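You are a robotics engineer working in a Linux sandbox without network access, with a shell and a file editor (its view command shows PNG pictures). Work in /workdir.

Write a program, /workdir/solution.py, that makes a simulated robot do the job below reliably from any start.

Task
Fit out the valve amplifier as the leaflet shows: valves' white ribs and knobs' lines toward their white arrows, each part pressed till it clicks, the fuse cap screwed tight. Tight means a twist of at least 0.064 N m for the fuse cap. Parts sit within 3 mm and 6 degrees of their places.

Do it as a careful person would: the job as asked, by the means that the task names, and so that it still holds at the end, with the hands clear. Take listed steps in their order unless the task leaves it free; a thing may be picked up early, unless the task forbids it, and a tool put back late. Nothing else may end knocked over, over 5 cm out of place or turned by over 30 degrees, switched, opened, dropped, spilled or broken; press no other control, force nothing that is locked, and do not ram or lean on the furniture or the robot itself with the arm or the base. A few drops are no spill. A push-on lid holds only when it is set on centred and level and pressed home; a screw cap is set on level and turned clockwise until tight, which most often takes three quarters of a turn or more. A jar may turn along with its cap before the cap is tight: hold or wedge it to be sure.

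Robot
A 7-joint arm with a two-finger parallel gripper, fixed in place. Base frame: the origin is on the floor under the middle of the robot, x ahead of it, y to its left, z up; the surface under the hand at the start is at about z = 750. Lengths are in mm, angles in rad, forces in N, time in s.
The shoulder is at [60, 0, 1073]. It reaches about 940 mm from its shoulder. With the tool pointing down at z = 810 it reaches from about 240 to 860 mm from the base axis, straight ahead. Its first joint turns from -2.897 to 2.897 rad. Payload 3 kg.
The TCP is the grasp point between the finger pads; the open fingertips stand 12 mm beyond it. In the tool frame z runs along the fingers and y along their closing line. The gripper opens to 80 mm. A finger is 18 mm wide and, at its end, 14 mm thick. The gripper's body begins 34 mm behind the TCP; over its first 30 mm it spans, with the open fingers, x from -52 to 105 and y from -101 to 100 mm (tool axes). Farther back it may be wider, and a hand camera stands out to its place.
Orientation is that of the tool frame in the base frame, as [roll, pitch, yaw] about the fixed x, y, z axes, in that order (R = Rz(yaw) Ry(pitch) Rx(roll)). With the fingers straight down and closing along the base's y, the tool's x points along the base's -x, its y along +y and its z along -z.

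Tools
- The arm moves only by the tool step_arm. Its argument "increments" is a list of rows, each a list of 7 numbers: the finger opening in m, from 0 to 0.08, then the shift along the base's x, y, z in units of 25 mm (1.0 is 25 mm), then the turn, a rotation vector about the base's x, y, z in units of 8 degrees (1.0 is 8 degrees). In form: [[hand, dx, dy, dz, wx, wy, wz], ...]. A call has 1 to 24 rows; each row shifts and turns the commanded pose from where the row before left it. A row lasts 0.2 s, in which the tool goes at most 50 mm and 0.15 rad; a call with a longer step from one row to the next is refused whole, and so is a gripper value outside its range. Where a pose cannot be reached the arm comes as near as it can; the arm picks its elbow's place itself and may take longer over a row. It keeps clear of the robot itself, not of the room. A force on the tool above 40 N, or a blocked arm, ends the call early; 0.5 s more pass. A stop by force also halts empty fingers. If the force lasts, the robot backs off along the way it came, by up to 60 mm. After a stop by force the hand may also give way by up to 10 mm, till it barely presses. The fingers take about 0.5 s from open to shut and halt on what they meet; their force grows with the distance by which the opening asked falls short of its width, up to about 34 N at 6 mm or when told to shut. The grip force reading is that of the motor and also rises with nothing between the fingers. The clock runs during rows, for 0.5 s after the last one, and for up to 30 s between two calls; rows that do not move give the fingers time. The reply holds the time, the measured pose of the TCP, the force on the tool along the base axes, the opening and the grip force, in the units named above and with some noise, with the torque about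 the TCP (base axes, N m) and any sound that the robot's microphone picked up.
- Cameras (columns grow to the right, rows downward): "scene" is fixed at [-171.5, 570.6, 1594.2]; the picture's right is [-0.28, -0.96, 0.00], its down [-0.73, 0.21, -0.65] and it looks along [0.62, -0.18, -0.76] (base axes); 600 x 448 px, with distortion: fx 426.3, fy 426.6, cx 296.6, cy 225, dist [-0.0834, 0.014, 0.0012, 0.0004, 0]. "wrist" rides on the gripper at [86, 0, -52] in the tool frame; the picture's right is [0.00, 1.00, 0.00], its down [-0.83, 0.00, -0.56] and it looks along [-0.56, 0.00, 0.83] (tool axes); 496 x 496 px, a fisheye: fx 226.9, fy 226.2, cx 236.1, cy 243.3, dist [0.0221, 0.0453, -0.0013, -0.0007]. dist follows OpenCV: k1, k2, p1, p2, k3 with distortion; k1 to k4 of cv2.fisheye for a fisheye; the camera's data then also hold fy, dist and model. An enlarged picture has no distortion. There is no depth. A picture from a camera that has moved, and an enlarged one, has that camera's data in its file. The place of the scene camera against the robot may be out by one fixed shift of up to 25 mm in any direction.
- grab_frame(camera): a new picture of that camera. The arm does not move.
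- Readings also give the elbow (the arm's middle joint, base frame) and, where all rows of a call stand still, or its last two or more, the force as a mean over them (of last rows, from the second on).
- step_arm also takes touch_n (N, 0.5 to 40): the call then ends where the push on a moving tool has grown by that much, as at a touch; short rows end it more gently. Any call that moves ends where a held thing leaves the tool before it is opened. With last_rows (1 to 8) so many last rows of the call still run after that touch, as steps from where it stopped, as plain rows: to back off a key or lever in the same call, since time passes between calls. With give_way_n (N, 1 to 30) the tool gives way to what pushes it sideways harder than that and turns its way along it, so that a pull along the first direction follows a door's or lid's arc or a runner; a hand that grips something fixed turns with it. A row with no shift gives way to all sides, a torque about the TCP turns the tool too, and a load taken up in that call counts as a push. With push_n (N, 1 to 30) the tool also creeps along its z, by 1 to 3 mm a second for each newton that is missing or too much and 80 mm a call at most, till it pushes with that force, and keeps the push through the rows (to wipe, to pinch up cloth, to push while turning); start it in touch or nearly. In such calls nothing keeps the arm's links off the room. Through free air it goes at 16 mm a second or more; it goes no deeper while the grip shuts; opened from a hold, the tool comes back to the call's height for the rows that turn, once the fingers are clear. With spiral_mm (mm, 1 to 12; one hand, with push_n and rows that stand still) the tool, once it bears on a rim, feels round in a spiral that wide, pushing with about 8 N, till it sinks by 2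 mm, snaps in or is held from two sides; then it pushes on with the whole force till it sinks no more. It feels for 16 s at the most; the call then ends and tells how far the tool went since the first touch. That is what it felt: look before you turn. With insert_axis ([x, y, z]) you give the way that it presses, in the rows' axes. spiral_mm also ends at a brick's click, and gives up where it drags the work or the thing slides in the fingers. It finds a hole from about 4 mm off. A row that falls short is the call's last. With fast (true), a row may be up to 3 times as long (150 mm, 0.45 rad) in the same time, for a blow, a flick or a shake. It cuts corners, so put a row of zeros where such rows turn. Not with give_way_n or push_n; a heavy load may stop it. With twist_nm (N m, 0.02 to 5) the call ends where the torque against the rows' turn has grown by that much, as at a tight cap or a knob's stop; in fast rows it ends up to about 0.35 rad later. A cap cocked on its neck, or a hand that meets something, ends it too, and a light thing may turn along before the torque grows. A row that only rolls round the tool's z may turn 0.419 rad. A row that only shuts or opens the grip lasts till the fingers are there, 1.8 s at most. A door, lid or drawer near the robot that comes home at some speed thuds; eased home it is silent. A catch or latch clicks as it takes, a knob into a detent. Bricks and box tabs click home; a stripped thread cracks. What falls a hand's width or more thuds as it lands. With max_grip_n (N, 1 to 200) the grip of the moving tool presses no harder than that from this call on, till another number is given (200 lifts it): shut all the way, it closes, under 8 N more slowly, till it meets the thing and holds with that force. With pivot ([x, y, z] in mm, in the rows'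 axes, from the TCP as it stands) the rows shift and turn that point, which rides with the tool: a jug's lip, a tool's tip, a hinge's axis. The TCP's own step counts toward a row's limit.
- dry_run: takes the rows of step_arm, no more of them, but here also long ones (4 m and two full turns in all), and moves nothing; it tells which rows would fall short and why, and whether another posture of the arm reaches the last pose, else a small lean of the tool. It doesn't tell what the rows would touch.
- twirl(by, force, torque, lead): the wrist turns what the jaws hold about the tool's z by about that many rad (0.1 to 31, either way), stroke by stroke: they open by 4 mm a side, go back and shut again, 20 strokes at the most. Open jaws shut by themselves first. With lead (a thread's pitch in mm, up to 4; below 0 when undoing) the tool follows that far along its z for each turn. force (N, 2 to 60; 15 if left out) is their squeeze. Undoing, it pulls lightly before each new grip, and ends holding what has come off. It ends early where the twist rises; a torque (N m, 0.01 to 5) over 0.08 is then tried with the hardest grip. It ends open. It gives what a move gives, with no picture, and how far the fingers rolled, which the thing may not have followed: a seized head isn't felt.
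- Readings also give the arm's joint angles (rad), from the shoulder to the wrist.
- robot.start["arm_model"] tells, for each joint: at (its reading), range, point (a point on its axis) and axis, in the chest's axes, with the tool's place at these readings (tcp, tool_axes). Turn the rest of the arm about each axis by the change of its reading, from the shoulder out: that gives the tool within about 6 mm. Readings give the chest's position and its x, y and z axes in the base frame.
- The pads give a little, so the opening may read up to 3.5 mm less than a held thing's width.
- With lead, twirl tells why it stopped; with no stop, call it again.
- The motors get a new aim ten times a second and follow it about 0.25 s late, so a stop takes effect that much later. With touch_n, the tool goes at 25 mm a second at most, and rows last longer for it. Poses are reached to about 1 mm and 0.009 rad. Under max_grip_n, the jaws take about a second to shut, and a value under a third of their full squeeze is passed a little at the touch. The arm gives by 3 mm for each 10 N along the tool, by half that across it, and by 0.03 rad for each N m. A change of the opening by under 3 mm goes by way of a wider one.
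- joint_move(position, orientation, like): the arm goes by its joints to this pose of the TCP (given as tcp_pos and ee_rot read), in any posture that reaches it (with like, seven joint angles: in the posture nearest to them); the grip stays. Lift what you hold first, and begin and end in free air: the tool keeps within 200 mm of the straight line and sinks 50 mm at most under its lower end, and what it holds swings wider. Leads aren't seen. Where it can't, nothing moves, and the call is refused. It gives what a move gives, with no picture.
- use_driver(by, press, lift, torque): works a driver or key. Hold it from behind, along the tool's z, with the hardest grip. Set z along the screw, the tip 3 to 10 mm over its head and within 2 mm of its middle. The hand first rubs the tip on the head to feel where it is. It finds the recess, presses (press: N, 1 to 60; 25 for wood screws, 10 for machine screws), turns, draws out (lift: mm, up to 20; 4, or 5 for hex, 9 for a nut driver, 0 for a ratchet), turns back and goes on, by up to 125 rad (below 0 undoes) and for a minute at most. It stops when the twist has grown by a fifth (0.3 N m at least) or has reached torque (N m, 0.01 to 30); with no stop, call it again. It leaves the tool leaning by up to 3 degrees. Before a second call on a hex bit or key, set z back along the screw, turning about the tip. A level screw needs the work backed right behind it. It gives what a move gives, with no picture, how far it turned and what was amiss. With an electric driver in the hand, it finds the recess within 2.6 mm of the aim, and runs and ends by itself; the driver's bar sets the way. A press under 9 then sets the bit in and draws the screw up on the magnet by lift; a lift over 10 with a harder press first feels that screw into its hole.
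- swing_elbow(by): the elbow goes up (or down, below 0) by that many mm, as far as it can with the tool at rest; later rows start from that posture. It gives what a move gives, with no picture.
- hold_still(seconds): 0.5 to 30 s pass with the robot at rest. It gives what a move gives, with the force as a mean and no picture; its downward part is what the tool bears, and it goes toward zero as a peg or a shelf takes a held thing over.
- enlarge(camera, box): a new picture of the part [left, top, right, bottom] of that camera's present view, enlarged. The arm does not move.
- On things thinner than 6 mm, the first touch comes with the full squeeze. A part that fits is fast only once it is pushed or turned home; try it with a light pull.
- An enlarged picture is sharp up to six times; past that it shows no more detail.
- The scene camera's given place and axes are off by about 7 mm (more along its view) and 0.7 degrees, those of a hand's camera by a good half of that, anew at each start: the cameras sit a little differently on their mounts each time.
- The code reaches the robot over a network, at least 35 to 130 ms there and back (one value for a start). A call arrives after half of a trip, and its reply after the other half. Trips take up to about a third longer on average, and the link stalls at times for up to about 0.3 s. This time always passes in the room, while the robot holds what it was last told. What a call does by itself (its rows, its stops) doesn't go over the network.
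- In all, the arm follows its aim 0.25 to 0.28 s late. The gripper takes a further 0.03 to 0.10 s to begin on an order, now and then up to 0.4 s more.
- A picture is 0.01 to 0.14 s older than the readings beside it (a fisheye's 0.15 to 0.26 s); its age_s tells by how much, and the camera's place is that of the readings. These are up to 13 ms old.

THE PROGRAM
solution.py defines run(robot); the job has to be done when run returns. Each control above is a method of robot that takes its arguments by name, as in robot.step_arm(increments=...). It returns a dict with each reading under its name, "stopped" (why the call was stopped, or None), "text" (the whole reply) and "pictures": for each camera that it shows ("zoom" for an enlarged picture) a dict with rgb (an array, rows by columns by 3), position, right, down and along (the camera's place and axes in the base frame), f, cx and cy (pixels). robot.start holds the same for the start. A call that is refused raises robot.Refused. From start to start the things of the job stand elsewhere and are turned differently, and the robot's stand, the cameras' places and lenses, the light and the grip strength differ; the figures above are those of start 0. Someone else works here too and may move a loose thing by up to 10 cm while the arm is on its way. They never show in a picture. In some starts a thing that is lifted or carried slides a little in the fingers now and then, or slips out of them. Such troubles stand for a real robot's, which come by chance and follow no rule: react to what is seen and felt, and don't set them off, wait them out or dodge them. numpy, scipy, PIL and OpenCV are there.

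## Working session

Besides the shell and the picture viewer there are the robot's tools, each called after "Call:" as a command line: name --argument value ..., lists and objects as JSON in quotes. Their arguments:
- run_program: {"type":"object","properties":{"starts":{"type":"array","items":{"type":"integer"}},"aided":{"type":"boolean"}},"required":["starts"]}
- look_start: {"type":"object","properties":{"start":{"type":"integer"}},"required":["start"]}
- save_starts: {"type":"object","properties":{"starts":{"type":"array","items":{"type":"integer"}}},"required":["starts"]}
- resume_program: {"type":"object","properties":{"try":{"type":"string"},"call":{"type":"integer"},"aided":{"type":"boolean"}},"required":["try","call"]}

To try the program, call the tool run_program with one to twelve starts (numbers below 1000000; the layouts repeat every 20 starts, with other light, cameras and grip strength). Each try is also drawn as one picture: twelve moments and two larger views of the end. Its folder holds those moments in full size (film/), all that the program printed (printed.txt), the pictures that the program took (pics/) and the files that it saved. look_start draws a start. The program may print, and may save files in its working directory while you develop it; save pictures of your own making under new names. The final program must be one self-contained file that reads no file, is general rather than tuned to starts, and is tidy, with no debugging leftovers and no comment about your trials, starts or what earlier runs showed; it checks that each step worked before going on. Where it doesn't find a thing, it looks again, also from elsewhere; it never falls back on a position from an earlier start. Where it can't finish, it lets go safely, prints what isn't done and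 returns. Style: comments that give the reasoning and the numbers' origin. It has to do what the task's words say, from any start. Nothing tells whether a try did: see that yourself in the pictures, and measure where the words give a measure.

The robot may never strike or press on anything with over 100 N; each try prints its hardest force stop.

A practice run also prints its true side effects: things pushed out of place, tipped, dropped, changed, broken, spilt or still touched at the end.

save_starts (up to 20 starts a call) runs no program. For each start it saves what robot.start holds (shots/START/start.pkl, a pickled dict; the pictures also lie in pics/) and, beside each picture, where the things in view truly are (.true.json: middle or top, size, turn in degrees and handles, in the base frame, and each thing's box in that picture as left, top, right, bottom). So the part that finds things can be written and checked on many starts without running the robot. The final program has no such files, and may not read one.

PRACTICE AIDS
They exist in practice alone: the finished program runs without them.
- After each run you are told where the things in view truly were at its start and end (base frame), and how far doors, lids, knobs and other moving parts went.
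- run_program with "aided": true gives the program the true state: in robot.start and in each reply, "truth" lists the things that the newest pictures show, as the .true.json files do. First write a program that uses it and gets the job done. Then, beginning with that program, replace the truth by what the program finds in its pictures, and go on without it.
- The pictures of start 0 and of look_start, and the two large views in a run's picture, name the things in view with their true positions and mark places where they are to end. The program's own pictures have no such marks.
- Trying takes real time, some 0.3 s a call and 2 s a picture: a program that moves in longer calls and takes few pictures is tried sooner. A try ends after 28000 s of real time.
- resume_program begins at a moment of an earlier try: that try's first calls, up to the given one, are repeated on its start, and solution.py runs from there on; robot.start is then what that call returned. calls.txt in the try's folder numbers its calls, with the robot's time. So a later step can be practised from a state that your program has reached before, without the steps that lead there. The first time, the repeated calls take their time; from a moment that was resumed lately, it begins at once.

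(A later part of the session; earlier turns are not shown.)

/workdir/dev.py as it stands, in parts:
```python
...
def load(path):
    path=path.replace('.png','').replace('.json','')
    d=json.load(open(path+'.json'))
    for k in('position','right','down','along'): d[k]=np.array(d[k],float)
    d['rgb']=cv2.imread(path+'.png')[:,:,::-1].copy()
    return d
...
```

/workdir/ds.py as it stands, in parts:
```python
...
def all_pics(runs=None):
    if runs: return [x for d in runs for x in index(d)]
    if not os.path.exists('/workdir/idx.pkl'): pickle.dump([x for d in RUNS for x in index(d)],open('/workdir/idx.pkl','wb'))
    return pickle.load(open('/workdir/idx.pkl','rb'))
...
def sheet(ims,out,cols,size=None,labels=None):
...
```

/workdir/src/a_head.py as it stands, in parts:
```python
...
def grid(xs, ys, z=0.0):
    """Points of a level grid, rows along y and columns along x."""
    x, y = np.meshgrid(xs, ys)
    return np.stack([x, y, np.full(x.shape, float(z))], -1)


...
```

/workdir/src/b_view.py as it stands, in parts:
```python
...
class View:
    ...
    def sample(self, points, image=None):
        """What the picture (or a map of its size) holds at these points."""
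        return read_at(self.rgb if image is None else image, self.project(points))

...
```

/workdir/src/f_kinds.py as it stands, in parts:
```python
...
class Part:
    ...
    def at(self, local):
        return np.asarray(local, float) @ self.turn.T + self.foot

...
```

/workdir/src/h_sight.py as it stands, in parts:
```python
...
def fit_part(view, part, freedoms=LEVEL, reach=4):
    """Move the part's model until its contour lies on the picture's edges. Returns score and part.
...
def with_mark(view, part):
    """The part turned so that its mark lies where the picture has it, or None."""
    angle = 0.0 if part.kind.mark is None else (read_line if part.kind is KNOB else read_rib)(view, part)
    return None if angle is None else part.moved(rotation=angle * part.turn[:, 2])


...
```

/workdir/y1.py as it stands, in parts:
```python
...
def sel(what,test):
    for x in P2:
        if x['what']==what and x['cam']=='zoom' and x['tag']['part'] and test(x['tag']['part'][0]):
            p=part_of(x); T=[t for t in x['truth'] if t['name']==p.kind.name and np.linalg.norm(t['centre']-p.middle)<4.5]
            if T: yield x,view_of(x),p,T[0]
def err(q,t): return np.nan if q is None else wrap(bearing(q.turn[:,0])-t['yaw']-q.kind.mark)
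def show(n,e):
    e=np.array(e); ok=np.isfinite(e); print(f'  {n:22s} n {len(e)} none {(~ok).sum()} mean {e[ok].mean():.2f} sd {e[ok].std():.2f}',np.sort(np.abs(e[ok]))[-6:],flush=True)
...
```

Call:
run_program --starts '[114,115,116,117,118,119,120,127,131,132,123,125]' --aided true

```text
start 114: the program ran to its end; ended at 594 s after 433 calls; force stops 0; side effects: none; picture: runs/025_start114/film.png
truly, at the start (base frame, mm): amplifier chassis middle [569.0, 353.0, 805.0], turned -46.0 degrees; rectifier valve middle [813.0, 195.0, 807.0], turned -14.0 degrees; output valve middle [762.0, 235.0, 801.0], turned -59.0 degrees; output valve middle [863.0, 155.0, 801.0], turned -4.0 degrees; preamp valve middle [772.0, 145.0, 790.0], turned -69.0 degrees; preamp valve middle [732.0, 95.0, 790.0], turned -24.0 degrees; valve shield middle [723.0, 185.0, 809.0], turned -39.0 degrees; capacitor middle [683.0, 135.0, 798.0], turned -39.0 degrees; valve shield middle [823.0, 105.0, 809.0], turned -39.0 degrees; capacitor middle [783.0, 55.0, 798.0], turned -39.0 degrees; pointer knob middle [248.0, 556.0, 766.0], turned -9.0 degrees; pointer knob middle [283.0, 529.0, 766.0], turned -64.0 degrees; pointer knob middle [317.0, 501.0, 766.0], turned -29.0 degrees; pointer knob middle [351.0, 474.0, 766.0], turned -84.0 degrees; lamp jewel middle [225.0, 510.0, 766.0], turned -39.0 degrees; fuse cap middle [270.0, 475.0, 767.0], turned -39.0 degrees
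truly, at the end (base frame, mm): amplifier chassis middle [569.0, 353.0, 805.0], turned -45.0 degrees; rectifier valve middle [476.0, 441.0, 857.0], turned -45.0 degrees; output valve middle [520.0, 395.0, 851.0], turned -45.0 degrees; output valve middle [565.0, 349.0, 851.0], turned -45.0 degrees; preamp valve middle [655.0, 258.0, 841.0], turned -45.0 degrees; preamp valve middle [610.0, 304.0, 841.0], turned -44.0 degrees; valve shield middle [655.0, 259.0, 843.0], turned -33.0 degrees; capacitor middle [631.0, 366.0, 833.0], turned -10.0 degrees; valve shield middle [611.0, 304.0, 843.0], turned -39.0 degrees; capacitor middle [583.0, 415.0, 833.0], turned 21.0 degrees; pointer knob middle [539.0, 296.0, 817.0], turned -46.0 degrees; pointer knob middle [577.0, 257.0, 817.0], turned -46.0 degrees; pointer knob middle [615.0, 219.0, 817.0], turned -46.0 degrees; pointer knob middle [501.0, 334.0, 817.0], turned -46.0 degrees; lamp jewel middle [463.0, 373.0, 818.0], turned -65.0 degrees; fuse cap middle [430.0, 407.0, 830.0], turned -26.0 degrees
output valve, attempt 1: the output valve does not click
All parts are fitted, and the fuse cap is tight.

start 115: the program ran to its end; ended at 608 s after 431 calls; force stops 0; side effects: none; picture: runs/025_start115/film.png
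truly, at the start (base frame, mm): amplifier chassis middle [567.0, 359.0, 805.0], turned -39.0 degrees; rectifier valve middle [844.0, 154.0, 807.0], turned -34.0 degrees; output valve middle [811.0, 208.0, 801.0], turned -79.0 degrees; output valve middle [877.0, 98.0, 801.0], turned -24.0 degrees; preamp valve middle [789.0, 121.0, 790.0], turned -89.0 degrees; preamp valve middle [734.0, 87.0, 790.0], turned -44.0 degrees; valve shield middle [756.0, 175.0, 809.0], turned -59.0 degrees; capacitor middle [702.0, 142.0, 798.0], turned -59.0 degrees; valve shield middle [822.0, 66.0, 809.0], turned -59.0 degrees; capacitor middle [768.0, 33.0, 798.0], turned -59.0 degrees; pointer knob middle [278.0, 549.0, 766.0], turned -18.0 degrees; pointer knob middle [307.0, 516.0, 766.0], turned -73.0 degrees; pointer knob middle [336.0, 483.0, 766.0], turned -38.0 degrees; pointer knob middle [365.0, 450.0, 766.0], turned -93.0 degrees; lamp jewel middle [248.0, 508.0, 766.0], turned -48.0 degrees; fuse cap middle [285.0, 465.0, 767.0], turned -48.0 degrees
truly, at the end (base frame, mm): amplifier chassis middle [566.0, 359.0, 805.0], turned -39.0 degrees; rectifier valve middle [464.0, 436.0, 857.0], turned -39.0 degrees; output valve middle [514.0, 395.0, 851.0], turned -37.0 degrees; output valve middle [564.0, 355.0, 851.0], turned -39.0 degrees; preamp valve middle [663.0, 275.0, 841.0], turned -38.0 degrees; preamp valve middle [613.0, 315.0, 841.0], turned -39.0 degrees; valve shield middle [663.0, 275.0, 843.0], turned -90.0 degrees; capacitor middle [627.0, 379.0, 833.0], turned -58.0 degrees; valve shield middle [614.0, 315.0, 843.0], turned -59.0 degrees; capacitor middle [574.0, 422.0, 833.0], turned -99.0 degrees; pointer knob middle [502.0, 333.0, 817.0], turned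 -39.0 degrees; pointer knob middle [586.0, 265.0, 817.0], turned -40.0 degrees; pointer knob middle [628.0, 231.0, 817.0], turned -39.0 degrees; pointer knob middle [544.0, 299.0, 817.0], turned -39.0 degrees; lamp jewel middle [460.0, 367.0, 818.0], turned -67.0 degrees; fuse cap middle [422.0, 397.0, 830.0], turned -36.0 degrees
All parts are fitted, and the fuse cap is tight.

start 116: the program ran to its end; ended at 614 s after 457 calls; force stops 0; side effects: none; picture: runs/025_start116/film.png
truly, at the start (base frame, mm): amplifier chassis middle [568.0, 382.0, 805.0], turned -41.0 degrees; fuse middle [335.0, 446.0, 772.0], turned -40.0 degrees; rectifier valve middle [777.0, 183.0, 807.0], turned -12.0 degrees; output valve middle [725.0, 221.0, 801.0], turned -57.0 degrees; output valve middle [828.0, 144.0, 801.0], turned -2.0 degrees; preamp valve middle [738.0, 131.0, 790.0], turned -67.0 degrees; preamp valve middle [700.0, 80.0, 790.0], turned -22.0 degrees; valve shield middle [687.0, 170.0, 809.0], turned -37.0 degrees; capacitor middle [649.0, 118.0, 798.0], turned -37.0 degrees; valve shield middle [790.0, 94.0, 809.0], turned -37.0 degrees; capacitor middle [752.0, 42.0, 798.0], turned -37.0 degrees; pointer knob middle [270.0, 565.0, 766.0], turned -10.0 degrees; pointer knob middle [304.0, 537.0, 766.0], turned -65.0 degrees; pointer knob middle [338.0, 509.0, 766.0], turned -30.0 degrees; pointer knob middle [371.0, 480.0, 766.0], turned -85.0 degrees; lamp jewel middle [247.0, 520.0, 766.0], turned -40.0 degrees
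truly, at the end (base frame, mm): amplifier chassis middle [568.0, 382.0, 805.0], turned -41.0 degrees; rectifier valve middle [469.0, 463.0, 857.0], turned -42.0 degrees; output valve middle [565.0, 379.0, 851.0], turned -42.0 degrees; output valve middle [517.0, 421.0, 851.0], turned -40.0 degrees; preamp valve middle [661.0, 295.0, 841.0], turned -41.0 degrees; preamp valve middle [613.0, 337.0, 841.0], turned -41.0 degrees; valve shield middle [614.0, 337.0, 843.0], turned -39.0 degrees; capacitor middle [629.0, 401.0, 833.0], turned -36.0 degrees; valve shield middle [662.0, 295.0, 843.0], turned -68.0 degrees; capacitor middle [578.0, 445.0, 833.0], turned -76.0 degrees; pointer knob middle [543.0, 323.0, 817.0], turned -41.0 degrees; pointer knob middle [502.0, 359.0, 817.0], turned -41.0 degrees; pointer knob middle [624.0, 252.0, 817.0], turned -40.0 degrees; pointer knob middle [584.0, 288.0, 817.0], turned -41.0 degrees; lamp jewel middle [462.0, 394.0, 818.0], turned -60.0 degrees; fuse cap middle [425.0, 426.0, 830.0], turned -23.0 degrees
pointer knob, attempt 1: the pointer knob points 6 degrees off its arrow
All parts are fitted, and the fuse cap is tight.

start 117: the program ran to its end; ended at 647 s after 440 calls; force stops 0; side effects: none; picture: runs/025_start117/film.png
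truly, at the start (base frame, mm): amplifier chassis middle [605.0, 396.0, 805.0], turned -48.0 degrees; fuse middle [311.0, 433.0, 772.0], turned -49.0 degrees; rectifier valve middle [817.0, 173.0, 807.0], turned -17.0 degrees; output valve middle [768.0, 215.0, 801.0], turned -62.0 degrees; output valve middle [865.0, 129.0, 801.0], turned -7.0 degrees; preamp valve middle [774.0, 124.0, 790.0], turned -72.0 degrees; preamp valve middle [732.0, 76.0, 790.0], turned -27.0 degrees; valve shield middle [727.0, 167.0, 809.0], turned -42.0 degrees; capacitor middle [684.0, 119.0, 798.0], turned -42.0 degrees; valve shield middle [822.0, 82.0, 809.0], turned -42.0 degrees; capacitor middle [780.0, 34.0, 798.0], turned -42.0 degrees; pointer knob middle [265.0, 560.0, 766.0], turned -19.0 degrees; pointer knob middle [295.0, 527.0, 766.0], turned -74.0 degrees; pointer knob middle [324.0, 494.0, 766.0], turned -39.0 degrees; pointer knob middle [353.0, 461.0, 766.0], turned -94.0 degrees; lamp jewel middle [235.0, 519.0, 766.0], turned -49.0 degrees
truly, at the end (base frame, mm): amplifier chassis middle [605.0, 396.0, 805.0], turned -48.0 degrees; rectifier valve middle [517.0, 489.0, 857.0], turned -50.0 degrees; output valve middle [559.0, 440.0, 851.0], turned -49.0 degrees; output valve middle [602.0, 393.0, 851.0], turned -48.0 degrees; preamp valve middle [687.0, 297.0, 841.0], turned -47.0 degrees; preamp valve middle [644.0, 345.0, 841.0], turned -47.0 degrees; valve shield middle [645.0, 345.0, 843.0], turned -43.0 degrees; capacitor middle [668.0, 406.0, 833.0], turned -41.0 degrees; valve shield middle [688.0, 298.0, 843.0], turned -72.0 degrees; capacitor middle [623.0, 457.0, 833.0], turned -1.0 degrees; pointer knob middle [537.0, 381.0, 817.0], turned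 -48.0 degrees; pointer knob middle [645.0, 260.0, 817.0], turned -49.0 degrees; pointer knob middle [609.0, 300.0, 817.0], turned -49.0 degrees; pointer knob middle [573.0, 340.0, 817.0], turned -48.0 degrees; lamp jewel middle [501.0, 421.0, 818.0], turned -49.0 degrees; fuse cap middle [469.0, 457.0, 830.0], turned -37.0 degrees
All parts are fitted, and the fuse cap is tight.

start 118: the program ran to its end; ended at 608 s after 422 calls; force stops 0; side effects: none; picture: runs/025_start118/film.png
truly, at the start (base frame, mm): amplifier chassis middle [598.0, 396.0, 805.0], turned -49.0 degrees; rectifier valve middle [795.0, 145.0, 807.0], turned -31.0 degrees; output valve middle [758.0, 198.0, 801.0], turned -76.0 degrees; output valve middle [830.0, 91.0, 801.0], turned -21.0 degrees; preamp valve middle [741.0, 109.0, 790.0], turned -86.0 degrees; preamp valve middle [688.0, 73.0, 790.0], turned -41.0 degrees; valve shield middle [706.0, 162.0, 809.0], turned -56.0 degrees; capacitor middle [653.0, 127.0, 798.0], turned -56.0 degrees; valve shield middle [777.0, 56.0, 809.0], turned -56.0 degrees; capacitor middle [724.0, 20.0, 798.0], turned -56.0 degrees; pointer knob middle [261.0, 558.0, 766.0], turned -16.0 degrees; pointer knob middle [292.0, 527.0, 766.0], turned -71.0 degrees; pointer knob middle [322.0, 495.0, 766.0], turned -36.0 degrees; pointer knob middle [353.0, 463.0, 766.0], turned -91.0 degrees; lamp jewel middle [233.0, 515.0, 766.0], turned -46.0 degrees; fuse cap middle [272.0, 475.0, 767.0], turned -46.0 degrees
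truly, at the end (base frame, mm): amplifier chassis middle [598.0, 396.0, 805.0], turned -49.0 degrees; rectifier valve middle [510.0, 490.0, 857.0], turned -49.0 degrees; output valve middle [594.0, 393.0, 851.0], turned -50.0 degrees; output valve middle [552.0, 441.0, 851.0], turned -47.0 degrees; preamp valve middle [679.0, 297.0, 841.0], turned -48.0 degrees; preamp valve middle [636.0, 345.0, 841.0], turned -48.0 degrees; valve shield middle [679.0, 297.0, 843.0], turned -26.0 degrees; capacitor middle [661.0, 406.0, 833.0], turned -56.0 degrees; valve shield middle [637.0, 345.0, 843.0], turned -56.0 degrees; capacitor middle [616.0, 458.0, 833.0], turned -96.0 degrees; pointer knob middle [565.0, 341.0, 817.0], turned -48.0 degrees; pointer knob middle [601.0, 300.0, 817.0], turned -49.0 degrees; pointer knob middle [636.0, 260.0, 817.0], turned -48.0 degrees; pointer knob middle [529.0, 381.0, 817.0], turned -48.0 degrees; lamp jewel middle [494.0, 422.0, 818.0], turned -28.0 degrees; fuse cap middle [462.0, 458.0, 830.0], turned -33.0 degrees
All parts are fitted, and the fuse cap is tight.

start 119: the program ran to its end; ended at 570 s after 411 calls; force stops 0; side effects: none; picture: runs/025_start119/film.png
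truly, at the start (base frame, mm): amplifier chassis middle [558.0, 365.0, 805.0], turned -46.0 degrees; fuse middle [313.0, 460.0, 772.0], turned -39.0 degrees; rectifier valve middle [813.0, 197.0, 807.0], turned -11.0 degrees; output valve middle [760.0, 234.0, 801.0], turned -56.0 degrees; output valve middle [865.0, 159.0, 801.0], turned -1.0 degrees; preamp valve middle [775.0, 145.0, 790.0], turned -66.0 degrees; preamp valve middle [738.0, 93.0, 790.0], turned -21.0 degrees; valve shield middle [723.0, 183.0, 809.0], turned -36.0 degrees; capacitor middle [686.0, 131.0, 798.0], turned -36.0 degrees; valve shield middle [827.0, 108.0, 809.0], turned -36.0 degrees; capacitor middle [790.0, 56.0, 798.0], turned -36.0 degrees; pointer knob middle [247.0, 579.0, 766.0], turned -9.0 degrees; pointer knob middle [281.0, 551.0, 766.0], turned -64.0 degrees; pointer knob middle [315.0, 523.0, 766.0], turned -29.0 degrees; pointer knob middle [349.0, 495.0, 766.0], turned -84.0 degrees; lamp jewel middle [224.0, 533.0, 766.0], turned -39.0 degrees
truly, at the end (base frame, mm): amplifier chassis middle [558.0, 365.0, 805.0], turned -46.0 degrees; rectifier valve middle [467.0, 454.0, 857.0], turned -47.0 degrees; output valve middle [511.0, 408.0, 851.0], turned -46.0 degrees; output valve middle [555.0, 362.0, 851.0], turned -47.0 degrees; preamp valve middle [644.0, 269.0, 841.0], turned -47.0 degrees; preamp valve middle [599.0, 315.0, 841.0], turned -45.0 degrees; valve shield middle [644.0, 270.0, 843.0], turned -52.0 degrees; capacitor middle [621.0, 378.0, 833.0], turned -17.0 degrees; valve shield middle [600.0, 316.0, 843.0], turned -36.0 degrees; capacitor middle [574.0, 427.0, 833.0], turned -52.0 degrees; pointer knob middle [528.0, 308.0, 817.0], turned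 -46.0 degrees; pointer knob middle [491.0, 347.0, 817.0], turned -47.0 degrees; pointer knob middle [603.0, 230.0, 817.0], turned -46.0 degrees; pointer knob middle [565.0, 269.0, 817.0], turned -46.0 degrees; lamp jewel middle [453.0, 386.0, 818.0], turned -25.0 degrees; fuse cap middle [420.0, 421.0, 830.0], turned -24.0 degrees
All parts are fitted, and the fuse cap is tight.

start 120: the program ran to its end; ended at 638 s after 439 calls; force stops 0; side effects: none; picture: runs/025_start120/film.png
truly, at the start (base frame, mm): amplifier chassis middle [601.0, 415.0, 805.0], turned -45.0 degrees; fuse middle [313.0, 465.0, 772.0], turned -43.0 degrees; rectifier valve middle [793.0, 176.0, 807.0], turned -6.0 degrees; output valve middle [738.0, 209.0, 801.0], turned -51.0 degrees; output valve middle [847.0, 142.0, 801.0], turned 4.0 degrees; preamp valve middle [759.0, 121.0, 790.0], turned -61.0 degrees; preamp valve middle [726.0, 67.0, 790.0], turned -16.0 degrees; valve shield middle [705.0, 155.0, 809.0], turned -31.0 degrees; capacitor middle [671.0, 101.0, 798.0], turned -31.0 degrees; valve shield middle [814.0, 88.0, 809.0], turned -31.0 degrees; capacitor middle [781.0, 34.0, 798.0], turned -31.0 degrees; pointer knob middle [256.0, 588.0, 766.0], turned -13.0 degrees; pointer knob middle [288.0, 558.0, 766.0], turned -68.0 degrees; pointer knob middle [320.0, 527.0, 766.0], turned -33.0 degrees; pointer knob middle [352.0, 497.0, 766.0], turned -88.0 degrees; lamp jewel middle [230.0, 544.0, 766.0], turned -43.0 degrees
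truly, at the end (base frame, mm): amplifier chassis middle [600.0, 415.0, 805.0], turned -45.0 degrees; rectifier valve middle [507.0, 503.0, 857.0], turned -45.0 degrees; output valve middle [552.0, 457.0, 851.0], turned -47.0 degrees; output valve middle [597.0, 412.0, 851.0], turned -46.0 degrees; preamp valve middle [688.0, 322.0, 841.0], turned -45.0 degrees; preamp valve middle [642.0, 367.0, 841.0], turned -45.0 degrees; valve shield middle [688.0, 322.0, 843.0], turned -72.0 degrees; capacitor middle [663.0, 430.0, 833.0], turned -32.0 degrees; valve shield middle [643.0, 367.0, 843.0], turned -32.0 degrees; capacitor middle [615.0, 478.0, 833.0], turned -72.0 degrees; pointer knob middle [533.0, 396.0, 817.0], turned -45.0 degrees; pointer knob middle [572.0, 358.0, 817.0], turned -49.0 degrees; pointer knob middle [610.0, 320.0, 817.0], turned -44.0 degrees; pointer knob middle [648.0, 282.0, 817.0], turned -46.0 degrees; lamp jewel middle [495.0, 434.0, 818.0], turned -23.0 degrees; fuse cap middle [461.0, 468.0, 830.0], turned -31.0 degrees
truly, parts that move: top c key turns from 0 (shut) to 3 (open) degrees: -0 at the start, -0 to -0 on the way, -0 at the end; tape rewind key slides from 0 (shut) to 4 (open) mm: -0 at the start, -0 to -0 on the way, -0 at the end
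pointer knob, attempt 1: the pointer knob is no longer where it was
All parts are fitted, and the fuse cap is tight.

start 127: the program ran to its end; ended at 639 s after 425 calls; force stops 0; side effects: none; picture: runs/025_start127/film.png
truly, at the start (base frame, mm): amplifier chassis middle [579.0, 395.0, 805.0], turned -42.0 degrees; fuse middle [333.0, 440.0, 772.0], turned -45.0 degrees; rectifier valve middle [783.0, 136.0, 807.0], turned -20.0 degrees; output valve middle [737.0, 181.0, 801.0], turned -65.0 degrees; output valve middle [828.0, 90.0, 801.0], turned -10.0 degrees; preamp valve middle [737.0, 91.0, 790.0], turned -75.0 degrees; preamp valve middle [692.0, 45.0, 790.0], turned -30.0 degrees; valve shield middle [692.0, 136.0, 809.0], turned -45.0 degrees; capacitor middle [647.0, 91.0, 798.0], turned -45.0 degrees; valve shield middle [783.0, 45.0, 809.0], turned -45.0 degrees; capacitor middle [737.0, 0.0, 798.0], turned -45.0 degrees; pointer knob middle [279.0, 565.0, 766.0], turned -15.0 degrees; pointer knob middle [310.0, 534.0, 766.0], turned -70.0 degrees; pointer knob middle [342.0, 502.0, 766.0], turned -35.0 degrees; pointer knob middle [373.0, 471.0, 766.0], turned -90.0 degrees; lamp jewel middle [252.0, 522.0, 766.0], turned -45.0 degrees
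truly, at the end (base frame, mm): amplifier chassis middle [579.0, 395.0, 805.0], turned -42.0 degrees; rectifier valve middle [482.0, 478.0, 857.0], turned -40.0 degrees; output valve middle [576.0, 391.0, 851.0], turned -43.0 degrees; output valve middle [529.0, 434.0, 851.0], turned -42.0 degrees; preamp valve middle [671.0, 305.0, 841.0], turned -43.0 degrees; preamp valve middle [623.0, 348.0, 841.0], turned -42.0 degrees; valve shield middle [671.0, 306.0, 843.0], turned -13.0 degrees; capacitor middle [591.0, 457.0, 833.0], turned -85.0 degrees; valve shield middle [624.0, 349.0, 843.0], turned -44.0 degrees; capacitor middle [641.0, 412.0, 832.0], turned -45.0 degrees; pointer knob middle [513.0, 372.0, 817.0], turned -42.0 degrees; pointer knob middle [593.0, 300.0, 817.0], turned -44.0 degrees; pointer knob middle [633.0, 263.0, 817.0], turned -42.0 degrees; pointer knob middle [553.0, 336.0, 817.0], turned -43.0 degrees; lamp jewel middle [473.0, 408.0, 818.0], turned -63.0 degrees; fuse cap middle [437.0, 441.0, 830.0], turned -33.0 degrees
All parts are fitted, and the fuse cap is tight.

start 131: the program ran to its end; ended at 597 s after 429 calls; force stops 0; side effects: none; picture: runs/025_start131/film.png
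truly, at the start (base frame, mm): amplifier chassis middle [575.0, 386.0, 805.0], turned -49.0 degrees; fuse middle [317.0, 429.0, 772.0], turned -46.0 degrees; rectifier valve middle [787.0, 170.0, 807.0], turned -18.0 degrees; output valve middle [740.0, 213.0, 801.0], turned -63.0 degrees; output valve middle [834.0, 126.0, 801.0], turned -8.0 degrees; preamp valve middle [743.0, 123.0, 790.0], turned -73.0 degrees; preamp valve middle [700.0, 76.0, 790.0], turned -28.0 degrees; valve shield middle [697.0, 167.0, 809.0], turned -43.0 degrees; capacitor middle [654.0, 120.0, 798.0], turned -43.0 degrees; valve shield middle [791.0, 80.0, 809.0], turned -43.0 degrees; capacitor middle [748.0, 33.0, 798.0], turned -43.0 degrees; pointer knob middle [266.0, 554.0, 766.0], turned -16.0 degrees; pointer knob middle [297.0, 522.0, 766.0], turned -71.0 degrees; pointer knob middle [327.0, 491.0, 766.0], turned -36.0 degrees; pointer knob middle [358.0, 459.0, 766.0], turned -91.0 degrees; lamp jewel middle [238.0, 511.0, 766.0], turned -46.0 degrees
truly, at the end (base frame, mm): amplifier chassis middle [575.0, 386.0, 805.0], turned -49.0 degrees; rectifier valve middle [487.0, 479.0, 857.0], turned -50.0 degrees; output valve middle [571.0, 383.0, 851.0], turned -49.0 degrees; output valve middle [529.0, 431.0, 851.0], turned -47.0 degrees; preamp valve middle [656.0, 286.0, 841.0], turned -48.0 degrees; preamp valve middle [613.0, 335.0, 841.0], turned -47.0 degrees; valve shield middle [614.0, 335.0, 843.0], turned -44.0 degrees; capacitor middle [638.0, 396.0, 833.0], turned -42.0 degrees; valve shield middle [656.0, 287.0, 843.0], turned -4.0 degrees; capacitor middle [593.0, 447.0, 833.0], turned -82.0 degrees; pointer knob middle [506.0, 371.0, 817.0], turned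 -49.0 degrees; pointer knob middle [578.0, 290.0, 817.0], turned -52.0 degrees; pointer knob middle [613.0, 249.0, 817.0], turned -49.0 degrees; pointer knob middle [542.0, 330.0, 817.0], turned -49.0 degrees; lamp jewel middle [471.0, 411.0, 818.0], turned -67.0 degrees; fuse cap middle [439.0, 448.0, 830.0], turned -39.0 degrees
All parts are fitted, and the fuse cap is tight.

start 132: the program ran to its end; ended at 622 s after 447 calls; force stops 0; side effects: none; picture: runs/025_start132/film.png
truly, at the start (base frame, mm): amplifier chassis middle [551.0, 363.0, 805.0], turned -40.0 degrees; fuse middle [334.0, 440.0, 772.0], turned -45.0 degrees; rectifier valve middle [780.0, 178.0, 807.0], turned -15.0 degrees; output valve middle [730.0, 219.0, 801.0], turned -60.0 degrees; output valve middle [829.0, 136.0, 801.0], turned -5.0 degrees; preamp valve middle [738.0, 128.0, 790.0], turned -70.0 degrees; preamp valve middle [698.0, 79.0, 790.0], turned -25.0 degrees; valve shield middle [690.0, 170.0, 809.0], turned -40.0 degrees; capacitor middle [649.0, 120.0, 798.0], turned -40.0 degrees; valve shield middle [788.0, 88.0, 809.0], turned -40.0 degrees; capacitor middle [747.0, 39.0, 798.0], turned -40.0 degrees; pointer knob middle [280.0, 564.0, 766.0], turned -15.0 degrees; pointer knob middle [311.0, 533.0, 766.0], turned -70.0 degrees; pointer knob middle [342.0, 502.0, 766.0], turned -35.0 degrees; pointer knob middle [374.0, 471.0, 766.0], turned -90.0 degrees; lamp jewel middle [252.0, 521.0, 766.0], turned -45.0 degrees
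truly, at the end (base frame, mm): amplifier chassis middle [551.0, 363.0, 805.0], turned -40.0 degrees; rectifier valve middle [451.0, 443.0, 857.0], turned -41.0 degrees; output valve middle [548.0, 360.0, 851.0], turned -42.0 degrees; output valve middle [499.0, 401.0, 851.0], turned -39.0 degrees; preamp valve middle [646.0, 277.0, 841.0], turned -39.0 degrees; preamp valve middle [597.0, 318.0, 841.0], turned -41.0 degrees; valve shield middle [646.0, 277.0, 843.0], turned -71.0 degrees; capacitor middle [612.0, 382.0, 832.0], turned -40.0 degrees; valve shield middle [597.0, 319.0, 843.0], turned -40.0 degrees; capacitor middle [560.0, 426.0, 832.0], turned -80.0 degrees; pointer knob middle [486.0, 338.0, 817.0], turned -41.0 degrees; pointer knob middle [527.0, 304.0, 817.0], turned -41.0 degrees; pointer knob middle [568.0, 269.0, 817.0], turned -39.0 degrees; pointer knob middle [609.0, 234.0, 817.0], turned -39.0 degrees; lamp jewel middle [444.0, 373.0, 818.0], turned -65.0 degrees; fuse cap middle [408.0, 404.0, 830.0], turned -31.0 degrees
pointer knob, attempt 1: the pointer knob points 8 degrees off its arrow
All parts are fitted, and the fuse cap is tight.

start 123: the program ran to its end; ended at 607 s after 420 calls; force stops 0; side effects: none; picture: runs/025_start123/film.png
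truly, at the start (base frame, mm): amplifier chassis middle [578.0, 385.0, 805.0], turned -47.0 degrees; fuse middle [299.0, 479.0, 772.0], turned -39.0 degrees; rectifier valve middle [800.0, 146.0, 807.0], turned -29.0 degrees; output valve middle [761.0, 197.0, 801.0], turned -74.0 degrees; output valve middle [837.0, 94.0, 801.0], turned -19.0 degrees; preamp valve middle [747.0, 108.0, 790.0], turned -84.0 degrees; preamp valve middle [696.0, 69.0, 790.0], turned -39.0 degrees; valve shield middle [710.0, 159.0, 809.0], turned -54.0 degrees; capacitor middle [658.0, 121.0, 798.0], turned -54.0 degrees; valve shield middle [786.0, 56.0, 809.0], turned -54.0 degrees; capacitor middle [734.0, 18.0, 798.0], turned -54.0 degrees; pointer knob middle [232.0, 597.0, 766.0], turned -9.0 degrees; pointer knob middle [267.0, 569.0, 766.0], turned -64.0 degrees; pointer knob middle [301.0, 542.0, 766.0], turned -29.0 degrees; pointer knob middle [335.0, 514.0, 766.0], turned -84.0 degrees; lamp jewel middle [210.0, 551.0, 766.0], turned -39.0 degrees
truly, at the end (base frame, mm): amplifier chassis middle [578.0, 385.0, 805.0], turned -47.0 degrees; rectifier valve middle [488.0, 476.0, 857.0], turned -48.0 degrees; output valve middle [531.0, 429.0, 851.0], turned -46.0 degrees; output valve middle [575.0, 382.0, 851.0], turned -47.0 degrees; preamp valve middle [662.0, 288.0, 841.0], turned -46.0 degrees; preamp valve middle [618.0, 335.0, 841.0], turned -47.0 degrees; valve shield middle [619.0, 335.0, 843.0], turned -53.0 degrees; capacitor middle [641.0, 397.0, 833.0], turned -54.0 degrees; valve shield middle [662.0, 289.0, 843.0], turned -83.0 degrees; capacitor middle [594.0, 447.0, 833.0], turned -94.0 degrees; pointer knob middle [621.0, 250.0, 817.0], turned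 -47.0 degrees; pointer knob middle [547.0, 329.0, 817.0], turned -47.0 degrees; pointer knob middle [584.0, 289.0, 817.0], turned -47.0 degrees; pointer knob middle [510.0, 368.0, 817.0], turned -47.0 degrees; lamp jewel middle [473.0, 408.0, 818.0], turned -40.0 degrees; fuse cap middle [441.0, 443.0, 830.0], turned -23.0 degrees
All parts are fitted, and the fuse cap is tight.

start 125: the program ran to its end; ended at 569 s after 401 calls; force stops 0; side effects: none; picture: runs/025_start125/film.png
truly, at the start (base frame, mm): amplifier chassis middle [565.0, 376.0, 805.0], turned -40.0 degrees; fuse middle [307.0, 449.0, 772.0], turned -46.0 degrees; rectifier valve middle [772.0, 175.0, 807.0], turned -21.0 degrees; output valve middle [728.0, 221.0, 801.0], turned -66.0 degrees; output valve middle [816.0, 128.0, 801.0], turned -11.0 degrees; preamp valve middle [725.0, 131.0, 790.0], turned -76.0 degrees; preamp valve middle [679.0, 87.0, 790.0], turned -31.0 degrees; valve shield middle [682.0, 178.0, 809.0], turned -46.0 degrees; capacitor middle [636.0, 133.0, 798.0], turned -46.0 degrees; valve shield middle [770.0, 85.0, 809.0], turned -46.0 degrees; capacitor middle [724.0, 41.0, 798.0], turned -46.0 degrees; pointer knob middle [255.0, 575.0, 766.0], turned -16.0 degrees; pointer knob middle [286.0, 543.0, 766.0], turned -71.0 degrees; pointer knob middle [316.0, 511.0, 766.0], turned -36.0 degrees; pointer knob middle [347.0, 480.0, 766.0], turned -91.0 degrees; lamp jewel middle [227.0, 532.0, 766.0], turned -46.0 degrees
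truly, at the end (base frame, mm): amplifier chassis middle [565.0, 376.0, 805.0], turned -40.0 degrees; rectifier valve middle [465.0, 456.0, 857.0], turned -41.0 degrees; output valve middle [562.0, 373.0, 851.0], turned -39.0 degrees; output valve middle [514.0, 414.0, 851.0], turned -40.0 degrees; preamp valve middle [660.0, 290.0, 841.0], turned -39.0 degrees; preamp valve middle [611.0, 331.0, 841.0], turned -40.0 degrees; valve shield middle [660.0, 290.0, 843.0], turned -6.0 degrees; capacitor middle [574.0, 440.0, 833.0], turned -86.0 degrees; valve shield middle [612.0, 332.0, 843.0], turned -46.0 degrees; capacitor middle [626.0, 396.0, 833.0], turned -47.0 degrees; pointer knob middle [500.0, 352.0, 817.0], turned -41.0 degrees; pointer knob middle [582.0, 282.0, 817.0], turned -42.0 degrees; pointer knob middle [623.0, 247.0, 817.0], turned -40.0 degrees; pointer knob middle [541.0, 317.0, 817.0], turned -40.0 degrees; lamp jewel middle [459.0, 387.0, 818.0], turned -62.0 degrees; fuse cap middle [422.0, 418.0, 830.0], turned -30.0 degrees
All parts are fitted, and the fuse cap is tight.
```

```bash
cd /workdir; for d in runs/025_*; do echo "$d $(grep -a '^CAL' $d/x.txt | cut -c1-130)"; grep -a '^!!\|!!SLID' $d/x.txt | cut -c1-200; done; grep -a -h 'HAND pointer' runs/025_*/x.txt | sed 's/.*tilt//' | tr '\n' ';'
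```

```text
runs/025_start114 CAL True Frame(origin=array([568.33, 352.01, 750.  ]), yaw=np.float64(-45.59568912729213)) [3.63 2.79 2.66] [ 0.14  0.09 -0.01] Fr
HAND output valve err [-1.54 -2.07 13.  ] tilt 3 yaw -1.6 !!OFF -> 1.1 !!OFF !!SLID [-0.    0.6   8.15]
!!TROUBLE the output valve does not click
!!truth [([525.0, 398.0, 852.0], 8), ([863.0, 155.0, 801.0], 0)]
runs/025_start115 CAL True Frame(origin=array([567.23, 359.56, 750.  ]), yaw=np.float64(-38.91261490886657)) [0.46 2.38 2.99] [-0.09  0.43 -0.24] Fr
runs/025_start116 CAL True Frame(origin=array([568.58, 381.83, 750.  ]), yaw=np.float64(-41.15004954792413)) [0.77 2.73 2.22] [0.19 0.   0.24] Frame
!!TROUBLE the pointer knob points 6 degrees off its arrow
!!truth [([543.0, 323.0, 817.0], 0), ([502.0, 359.0, 817.0], 0), ([338.0, 509.0, 766.0], 0), ([584.0, 288.0, 817.0], 0)]
runs/025_start117 CAL True Frame(origin=array([605.99, 396.16, 750.  ]), yaw=np.float64(-48.687724370321064)) [-1.3   0.49 -5.66] [ 0.13  0.17 -0.8 
runs/025_start118 CAL True Frame(origin=array([597.26, 396.61, 750.  ]), yaw=np.float64(-48.89546911168827)) [-2.84 -1.81 -9.4 ] [ 0.33 -0.22 -0.11]
runs/025_start119 CAL True Frame(origin=array([558.29, 365.57, 750.  ]), yaw=np.float64(-46.42466211509328)) [-1.65  0.48 -3.94] [ 0.13 -0.12 -0.1 ]
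runs/025_start120 CAL True Frame(origin=array([601.08, 414.78, 750.  ]), yaw=np.float64(-45.03379840115836)) [-2.08  2.54  2.06] [-0.16 -0.08 -0.15]
!!TROUBLE the pointer knob is no longer where it was
!!truth [([610.0, 320.0, 817.0], 0), ([291.0, 503.0, 766.0], 0)]
runs/025_start123 CAL True Frame(origin=array([578.11, 385.39, 750.  ]), yaw=np.float64(-47.119090812251486)) [-1.73 -1.74 -5.43] [ 0.47 -0.3  -0.2 
runs/025_start125 CAL True Frame(origin=array([565.62, 376.44, 750.  ]), yaw=np.float64(-40.500518178697696)) [-0.81 -1.32  0.26] [ 0.53 -0.17 -0.42
runs/025_start127 CAL True Frame(origin=array([579.2, 394.5, 750. ]), yaw=np.float64(-42.287115947045436)) [ 1.82 -0.6   4.25] [ 0.29 -0.22  0.32] F
HAND preamp valve err [-0.11 -0.63  4.9 ] tilt 1 yaw 0.8 !!OFF -> 1 yaw 0.3 !!SLID [-0.   -0.23  4.79]
runs/025_start131 CAL True Frame(origin=array([575.2, 385.3, 750. ]), yaw=np.float64(-48.670545803064314)) [-3.1  -2.76  3.54] [0.13 0.32 0.12] Fram
runs/025_start132 CAL True Frame(origin=array([551.6 , 363.22, 750.  ]), yaw=np.float64(-40.47871699362417)) [ 1.88 -2.3   8.14] [-0.15  0.35 -0.15]
!!TROUBLE the pointer knob points 8 degrees off its arrow
!!truth [([486.0, 339.0, 817.0], 0), ([311.0, 533.0, 766.0], 0), ([343.0, 502.0, 766.0], 0), ([374.0, 471.0, 766.0], 0)]
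 0 yaw 0.0 -> 0 yaw 0.2 ; 1 yaw 0.4 -> 1 yaw 0.1 ; 0 yaw 1.5 -> 0 yaw 0.3 ; 0 yaw 0.3 -> 0 yaw 0.2 ; 0 yaw 0.0 ->  yaw -0.2 ; 0 yaw -0.3 -> 0 yaw 0.2 ; 0 yaw 0.1 ->  yaw -0.0 ; 0 yaw -1.8 ->  yaw -0.3 ; 0 yaw -0.0 ->  yaw -0.1 ; 1 yaw -0.2 -> 1 yaw 0.2 ; 1 yaw -5.4 ->  yaw -5.4 ; 0 yaw -0.0 -> 0 yaw 0.1 ; 0 yaw -1.2 ->  yaw -0.7 ; 1 yaw 0.4 ->  yaw -0.1 ; 0 yaw 0.3 ->  yaw -0.3 ; 1 yaw -0.5 ->  yaw -0.4 ; 0 yaw -0.9 ->  yaw -0.5 ; 0 yaw 0.2 ->  yaw -0.1 ; 1 yaw 0.5 ->  yaw -0.4 ; 1 yaw -0.0 ->  yaw -0.2 ; 0 yaw 0.2 ->  yaw -0.3 ; 0 yaw 0.3 ->  yaw -0.1 ; 1 yaw -0.7 ->  yaw -0.7 ; 1 yaw 0.6 ->  yaw -0.4 ; 1 yaw -0.6 ->  yaw -0.7 ; 1 yaw 0.1 -> 1 yaw 0.2 ; 0 yaw 0.1 -> 0 yaw 4.6 ; 0 yaw -0.2 ->  yaw -0.6 ; 0 yaw -0.2 ->  yaw -0.1 ; 0 yaw -0.3 ->  yaw -0.6 ; 0 yaw -0.6 ->  yaw -0.2 ; 2 yaw -0.4 ->  yaw -0.0 ; 0 yaw -0.4 ->  yaw -0.3 ; 0 yaw 0.2 ->  yaw -0.2 ; 0 yaw 0.6 ->  yaw -0.3 ; 0 yaw -0.5 -> 0 yaw 1.7 ; 0 yaw -0.4 ->  yaw -0.1 ; 1 yaw -0.3 ->  yaw -0.5 ; 0 yaw 0.8 -> 0 yaw 1.0 ; 0 yaw 0.1 -> 0 yaw 1.8 ; 0 yaw -0.2 -> 0 yaw 0.2 ; 0 yaw 0.7 -> 0 yaw 0.4 ; 0 yaw 0.0 ->  yaw -0.3 ; 0 yaw 0.3 -> 0 yaw 0.4 ; 0 yaw 0.5 -> 0 yaw 0.6 ; 0 yaw -0.6 ->  yaw -8.8 ; 0 yaw -0.8 ->  yaw -0.9 ; 1 yaw -0.8 -> 1 yaw 0.4 ; 1 yaw -1.4 ->  yaw -2.1 ; 1 yaw 0.5 ->  yaw -0.8 ;
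```

```bash
cd /workdir && cat > y3.py <<'E'
import y1
from y1 import *
if not os.path.exists('idx3.pkl'): pickle.dump(all_pics(sorted(glob.glob('runs/025*'))),open('idx3.pkl','wb'))
y1.P2+=pickle.load(open('idx3.pkl','rb'))
if __name__=='__main__':
  for what in('hand','pre','done'):
    R=[];ims=[];lab=[]
    for x,v,p,t in sel(what,lambda n:n=='pointer knob'):
        if what=='pre': p=fit_part(v,p,reach=3)[1]
        r=[err(p,t),err(with_mark(v,p),t)]; R.append(r)
        if not abs(r[1])<1.3 or (what=='hand' and abs(r[0])>3):
            span=np.arange(-12,12,0.1); im=v.sample(p.at(grid(span,span,19.4))); im=im*200/np.percentile(im,98); cv2.circle(im,(120,120),78,(0,255,0),1); ims.append(im); lab.append(x['run'][-3:]+' %.1f %.1f'%tuple(r))
    print(what); [show(n,e) for n,e in zip(('prior','read'),np.transpose(R))]
    if ims: sheet(ims[:18],f'pics/y3{what}.png',6,None,lab)
E
time python3 y3.py; grep -a -n -A75 'STEP output valve' runs/025_start114/x.txt | head -62 | cut -c1-190
```

```text
hand
  prior                  n 106 none 0 mean -0.08 sd 0.94 [2.11 2.19 2.32 2.73 2.75 5.44]
  read                   n 106 none 0 mean -1.74 sd 17.36 [  1.72   1.76   2.07   4.57   8.82 179.3 ]
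pre
  prior                  n 106 none 0 mean 0.01 sd 0.46 [0.9  0.97 0.99 1.13 1.33 1.34]
  read                   n 106 none 0 mean 0.03 sd 0.44 [0.85 0.85 0.85 0.91 0.96 0.97]
done
  prior                  n 114 none 0 mean -0.54 sd 2.33 [6.15 8.48 8.48 8.48 8.48 8.48]
  read                   n 114 none 0 mean -0.22 sd 1.86 [4.92 4.94 6.29 6.65 7.05 7.71]
432:STEP output valve [-64.  -4.] 0
433-PLAN output valve 5.3 [860.83 154.56 832.    50.4   16.     0.  ] err [-2.17 -0.44  0.  ] tilt 0 yaw -41.6 0.0s
434-PLAN output valve 4.0 [761.4  234.01 839.    33.21   0.     0.  ] err [-0.6  -0.99  0.  ] tilt 0 yaw 2.2 0.1s
435-377 523.8 move<go<travel 11 [743.2 217.7 938.2  44.4  -0.   -0.1] F [-0.1 -0.3 -0.6] o 37.4 
436-378 524.5 settle<travel<look_from 1 [743.  217.9 938.2  44.4  -0.   -0.1] F [ 0.4 -0.2  0.2] o 37.4 
437-NOTE 110 1 loose 2 1.8s
438-PLAN output valve 4.0 [761.3  234.5  839.    32.96   0.     0.  ] err [-0.7 -0.5  0. ] tilt 0 yaw 2.0 0.1s
439-380 527.0 move<go<travel 7 [761.4 234.3 872.5  33.   -0.   -0.1] F [-0.5  0.3 -0.4] o 37.4 
440-381 527.7 settle<travel<hover 1 [761.4 234.2 872.5  33.   -0.   -0.1] F [ 0.   0.2 -0.1] o 37.4 
441-PLAN output valve 4.0 [761.11 234.39 839.    31.63   0.     0.  ] err [-0.89 -0.61  0.  ] tilt 0 yaw 0.6 0.1s
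442-383 530.1 move<go<pick 5 [760.7 234.7 839.9  31.7  -0.   -0.1] F [-0.2 -1.  -0.3] o 37.4 
443-384 531.7 grip<pick<attempt 2 [760.7 234.8 840.   31.7  -0.   -0.1] F [-0.1  0.1  0.1] o 27.5 
444-385 533.8 move<go<pick 5 [759.6 235.1 863.6  31.6   0.1  -0.1] F [ 0.1 -0.2 -0.1] o 25.2 
445-386 537.6 move<go<travel 16 [518.2 394.8 920.7  44.5  -0.   -0. ] F [ 0.9  0.2 -0.3] o 25.2 
446-387 538.3 settle<travel<insert 1 [518.3 394.9 921.   44.5  -0.   -0. ] F [ 0.1  0.1 -0.6] o 25.2 
447-HAND output valve err [-1.54 -2.07 13.  ] tilt 3 yaw -1.6 !!OFF -> 1.1 !!OFF !!SLID [-0.    0.6   8.15]
448-390 539.7 move<go<insert 2 [520.7 393.6 914.7  44.   -0.    0.1] F [ 0.1  0.8 -0.1] o 25.2 
449-391 540.7 move<trim<insert 2 [521.2 394.4 913.8  44.   -0.    0.1] F [-0.6  0.9 -0.7] o 25.1 
450-392 542.3 move<insert<attempt 5 [522.6 394.9 904.1  44.   -0.    0.1] F [-1.1  0.2  0.6] o 24.9 ['stopped in row 5: the force on the tool changed by as much as was asked; the commanded p
451-393 543.3 move<insert<attempt 2 [522.8 395.1 904.   44.    0.1   0.1] F [-0.5 -0.5  3.9] o 24.9 
452-394 545.1 move<go<push 6 [524.1 396.3 903.7  44.    0.8   0.1] F [-3.6 -1.6 24.9] o 24.8 
453-395 546.6 move<go<push 5 [525.3 397.2 903.5  44.1   1.2   0.2] F [-3.7 -1.9 33.5] o 24.8 
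454-!!TROUBLE the output valve does not click
455-!!truth [([525.0, 398.0, 852.0], 8), ([863.0, 155.0, 801.0], 0)]
456:STEP output valve [-64.  -4.] 1
457-398 548.3 move<go<attempt 5 [522.4 395.2 905.2  44.   -0.1  -0. ] F [-0.7  1.2 -1.4] o 24.8 
458-399 549.9 move<go<travel 5 [521.8 394.3 928.2  44.   -0.    0.1] F [-0.1  0.2 -0.3] o 24.8 
459-400 550.7 settle<travel<insert 1 [521.7 394.3 928.   44.   -0.   -0. ] F [ 0.1 -0.4 -0.6] o 24.8 
460-HAND output valve err [-1.56 -1.24  4.85] tilt 4 yaw -1.6 !!OFF -> 1.2 !!OFF 
461-403 552.4 move<go<insert 3 [521.9 394.4 915.4  43.6  -0.1   0. ] F [0.2 0.3 0.2] o 24.8 
462-404 553.3 move<trim<insert 2 [521.5 394.5 914.2  43.6  -0.    0.1] F [-0.2 -0.4 -1.7] o 24.8 
463-405 554.9 move<insert<attempt 5 [522.  395.6 904.4  43.6   0.1   0.1] F [-0.7 -0.4  0.8] o 24.5 ['stopped in row 5: the force on the tool changed by as much as was asked; the commanded p
464-406 556.0 move<insert<attempt 2 [522.1 395.7 904.5  43.6   0.1   0.1] F [-0.6 -0.7  0.7] o 24.5 ['stopped in row 2: the force on the tool changed by as much as was asked; the commanded p
465-407 558.4 insert<attempt<attempt 2 [518.2 392.8 903.6  43.5  -0.1   0.1] F [-1.8 -1.1  7. ] o 24.6 ['the tool went since the first touch: [-4.0, -3.2, -0.6]', 'heard: snap', 'stopped in 
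466-408 560.4 move<go<push 7 [518.4 392.9 903.5  43.5   0.4   0.1] F [-12.5 -12.1  28.4] o 24.6 
467-409 561.9 move<let_go<attempt 5 [518.5 393.  903.5  43.5  -0.2   0.1] F [-6.7 -6.   2.9] o 24.8 
468-410 563.9 grip<let_go<attempt 2 [517.7 392.4 903.5  43.5  -0.3   0.1] F [-0.2 -0.2 -0. ] o 36.5 
469-411 565.3 move<go<let_go 4 [519.4 394.2 925.6  43.5  -0.3   0.1] F [-0.1 -0.1  0.3] o 36.5 
470-SEAT output valve (np.float64(-1.1), np.float64(1.0), 'err [ 0.35  0.32 -1.41] tilt 0 yaw 0.4') 'heard: snap'
471:STEP output valve [ 0. -4.] 0
472-PLAN output valve 3.4 [860.83 154.56 832.    32.4    8.     0.  ] err [-2.17 -0.44  0.  ] tilt 0 yaw -41.6 0.0s
473-413 568.7 move<go<travel 13 [802.   96.4 897.2  44.2  12.   -0.2] F [-0.3  0.6 -0.9] o 36.5 
474-414 569.4 settle<travel<look_from 1 [802.   96.4 897.1  44.3  12.   -0.2] F [-0.   0.  -0.1] o 36.5 
475-NOTE 110 1 loose 1 1.5s
476-PLAN output valve 6.2 [860.69 154.6  832.    71.4   16.     0.  ] err [-2.31 -0.4   0.  ] tilt 0 yaw 3.4 0.0s
477-416 571.8 move<go<travel 7 [862.9 154.5 875.6  71.2  16.1  -0.1] F [-0.2 -0.1  0.2] o 36.5 
478-417 572.6 settle<travel<hover 1 [863.  154.7 875.6  71.2  16.1  -0.2] F [0.3 0.3 0.1] o 36.5 
479-PLAN output valve 6.2 [861.71 153.56 832.    66.85  16.     0.  ] err [-1.29 -1.44  0.  ] tilt 0 yaw -1.1 0.0s
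480-419 575.3 move<go<pick 6 [861.6 153.5 831.5  66.9  16.1  -0.2] F [-0.2 -0.5  0.3] o 36.5 
481-420 576.6 grip<pick<attempt 2 [861.5 153.7 831.2  66.9  16.1  -0.2] F [0.1 0.  0.1] o 27.6 
482-421 578.2 move<go<pick 5 [861.4 154.1 856.6  66.9  16.1  -0.2] F [ 0.1 -0.2 -0.2] o 27.6 
483-422 582.2 move<go<travel 17 [566.5 349.9 910.4  26.5  16.2  -0.2] F [-0.3 -0.3 -1. ] o 27.6 
484-423 583.0 settle<travel<insert 1 [566.3 350.  910.5  26.5  16.1  -0.2] F [-0.2 -0.  -0.5] o 27.6 
485-HAND output valve err [-0.63 -0.25  0.3 ] tilt 0 yaw -1.5 ->  yaw -0.8 
486-426 584.6 move<go<insert 3 [565.  349.1 896.9  25.6  16.1  -0.2] F [ 0.4 -0.1  0.2] o 27.6 
487-427 586.2 move<insert<attempt 5 [564.2 349.7 884.8  25.6  16.   -0.2] F [ 0.9 -1.3 -0.1] o 27.6 
488-428 588.0 move<go<push 6 [564.2 349.  881.4  25.6  16.5  -0.1] F [-5.6 -6.3 16. ] o 27.6 ['heard: snap']
489-429 589.3 move<let_go<attempt 4 [564.2 349.  881.4  25.6  16.3  -0.1] F [-3.4 -6.5  4.2] o 27.6 
490-430 590.9 grip<let_go<attempt 2 [564.2 349.  881.4  25.6  16.4  -0.1] F [ 0.1 -0.1  0.3] o 37.0 
491-431 592.5 move<go<let_go 5 [563.9 349.9 918.   25.6  16.4  -0.1] F [-0.2 -0.2  0.3] o 37.0 
492-SEAT output valve (np.float64(0.1), np.float64(0.4), 'err [ 0.33  0.54 -0.23] tilt 0 yaw -0.2') 'heard: snap'
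493-433 594.0 move<go<withdraw 4 [ 563.2  350.6 1009.9   25.6   16.4   -0.1] F [ 0.2 -0.2 -0.1] o 37.0 
real	0m15.880s
user	0m14.480s
sys	0m1.060s
```

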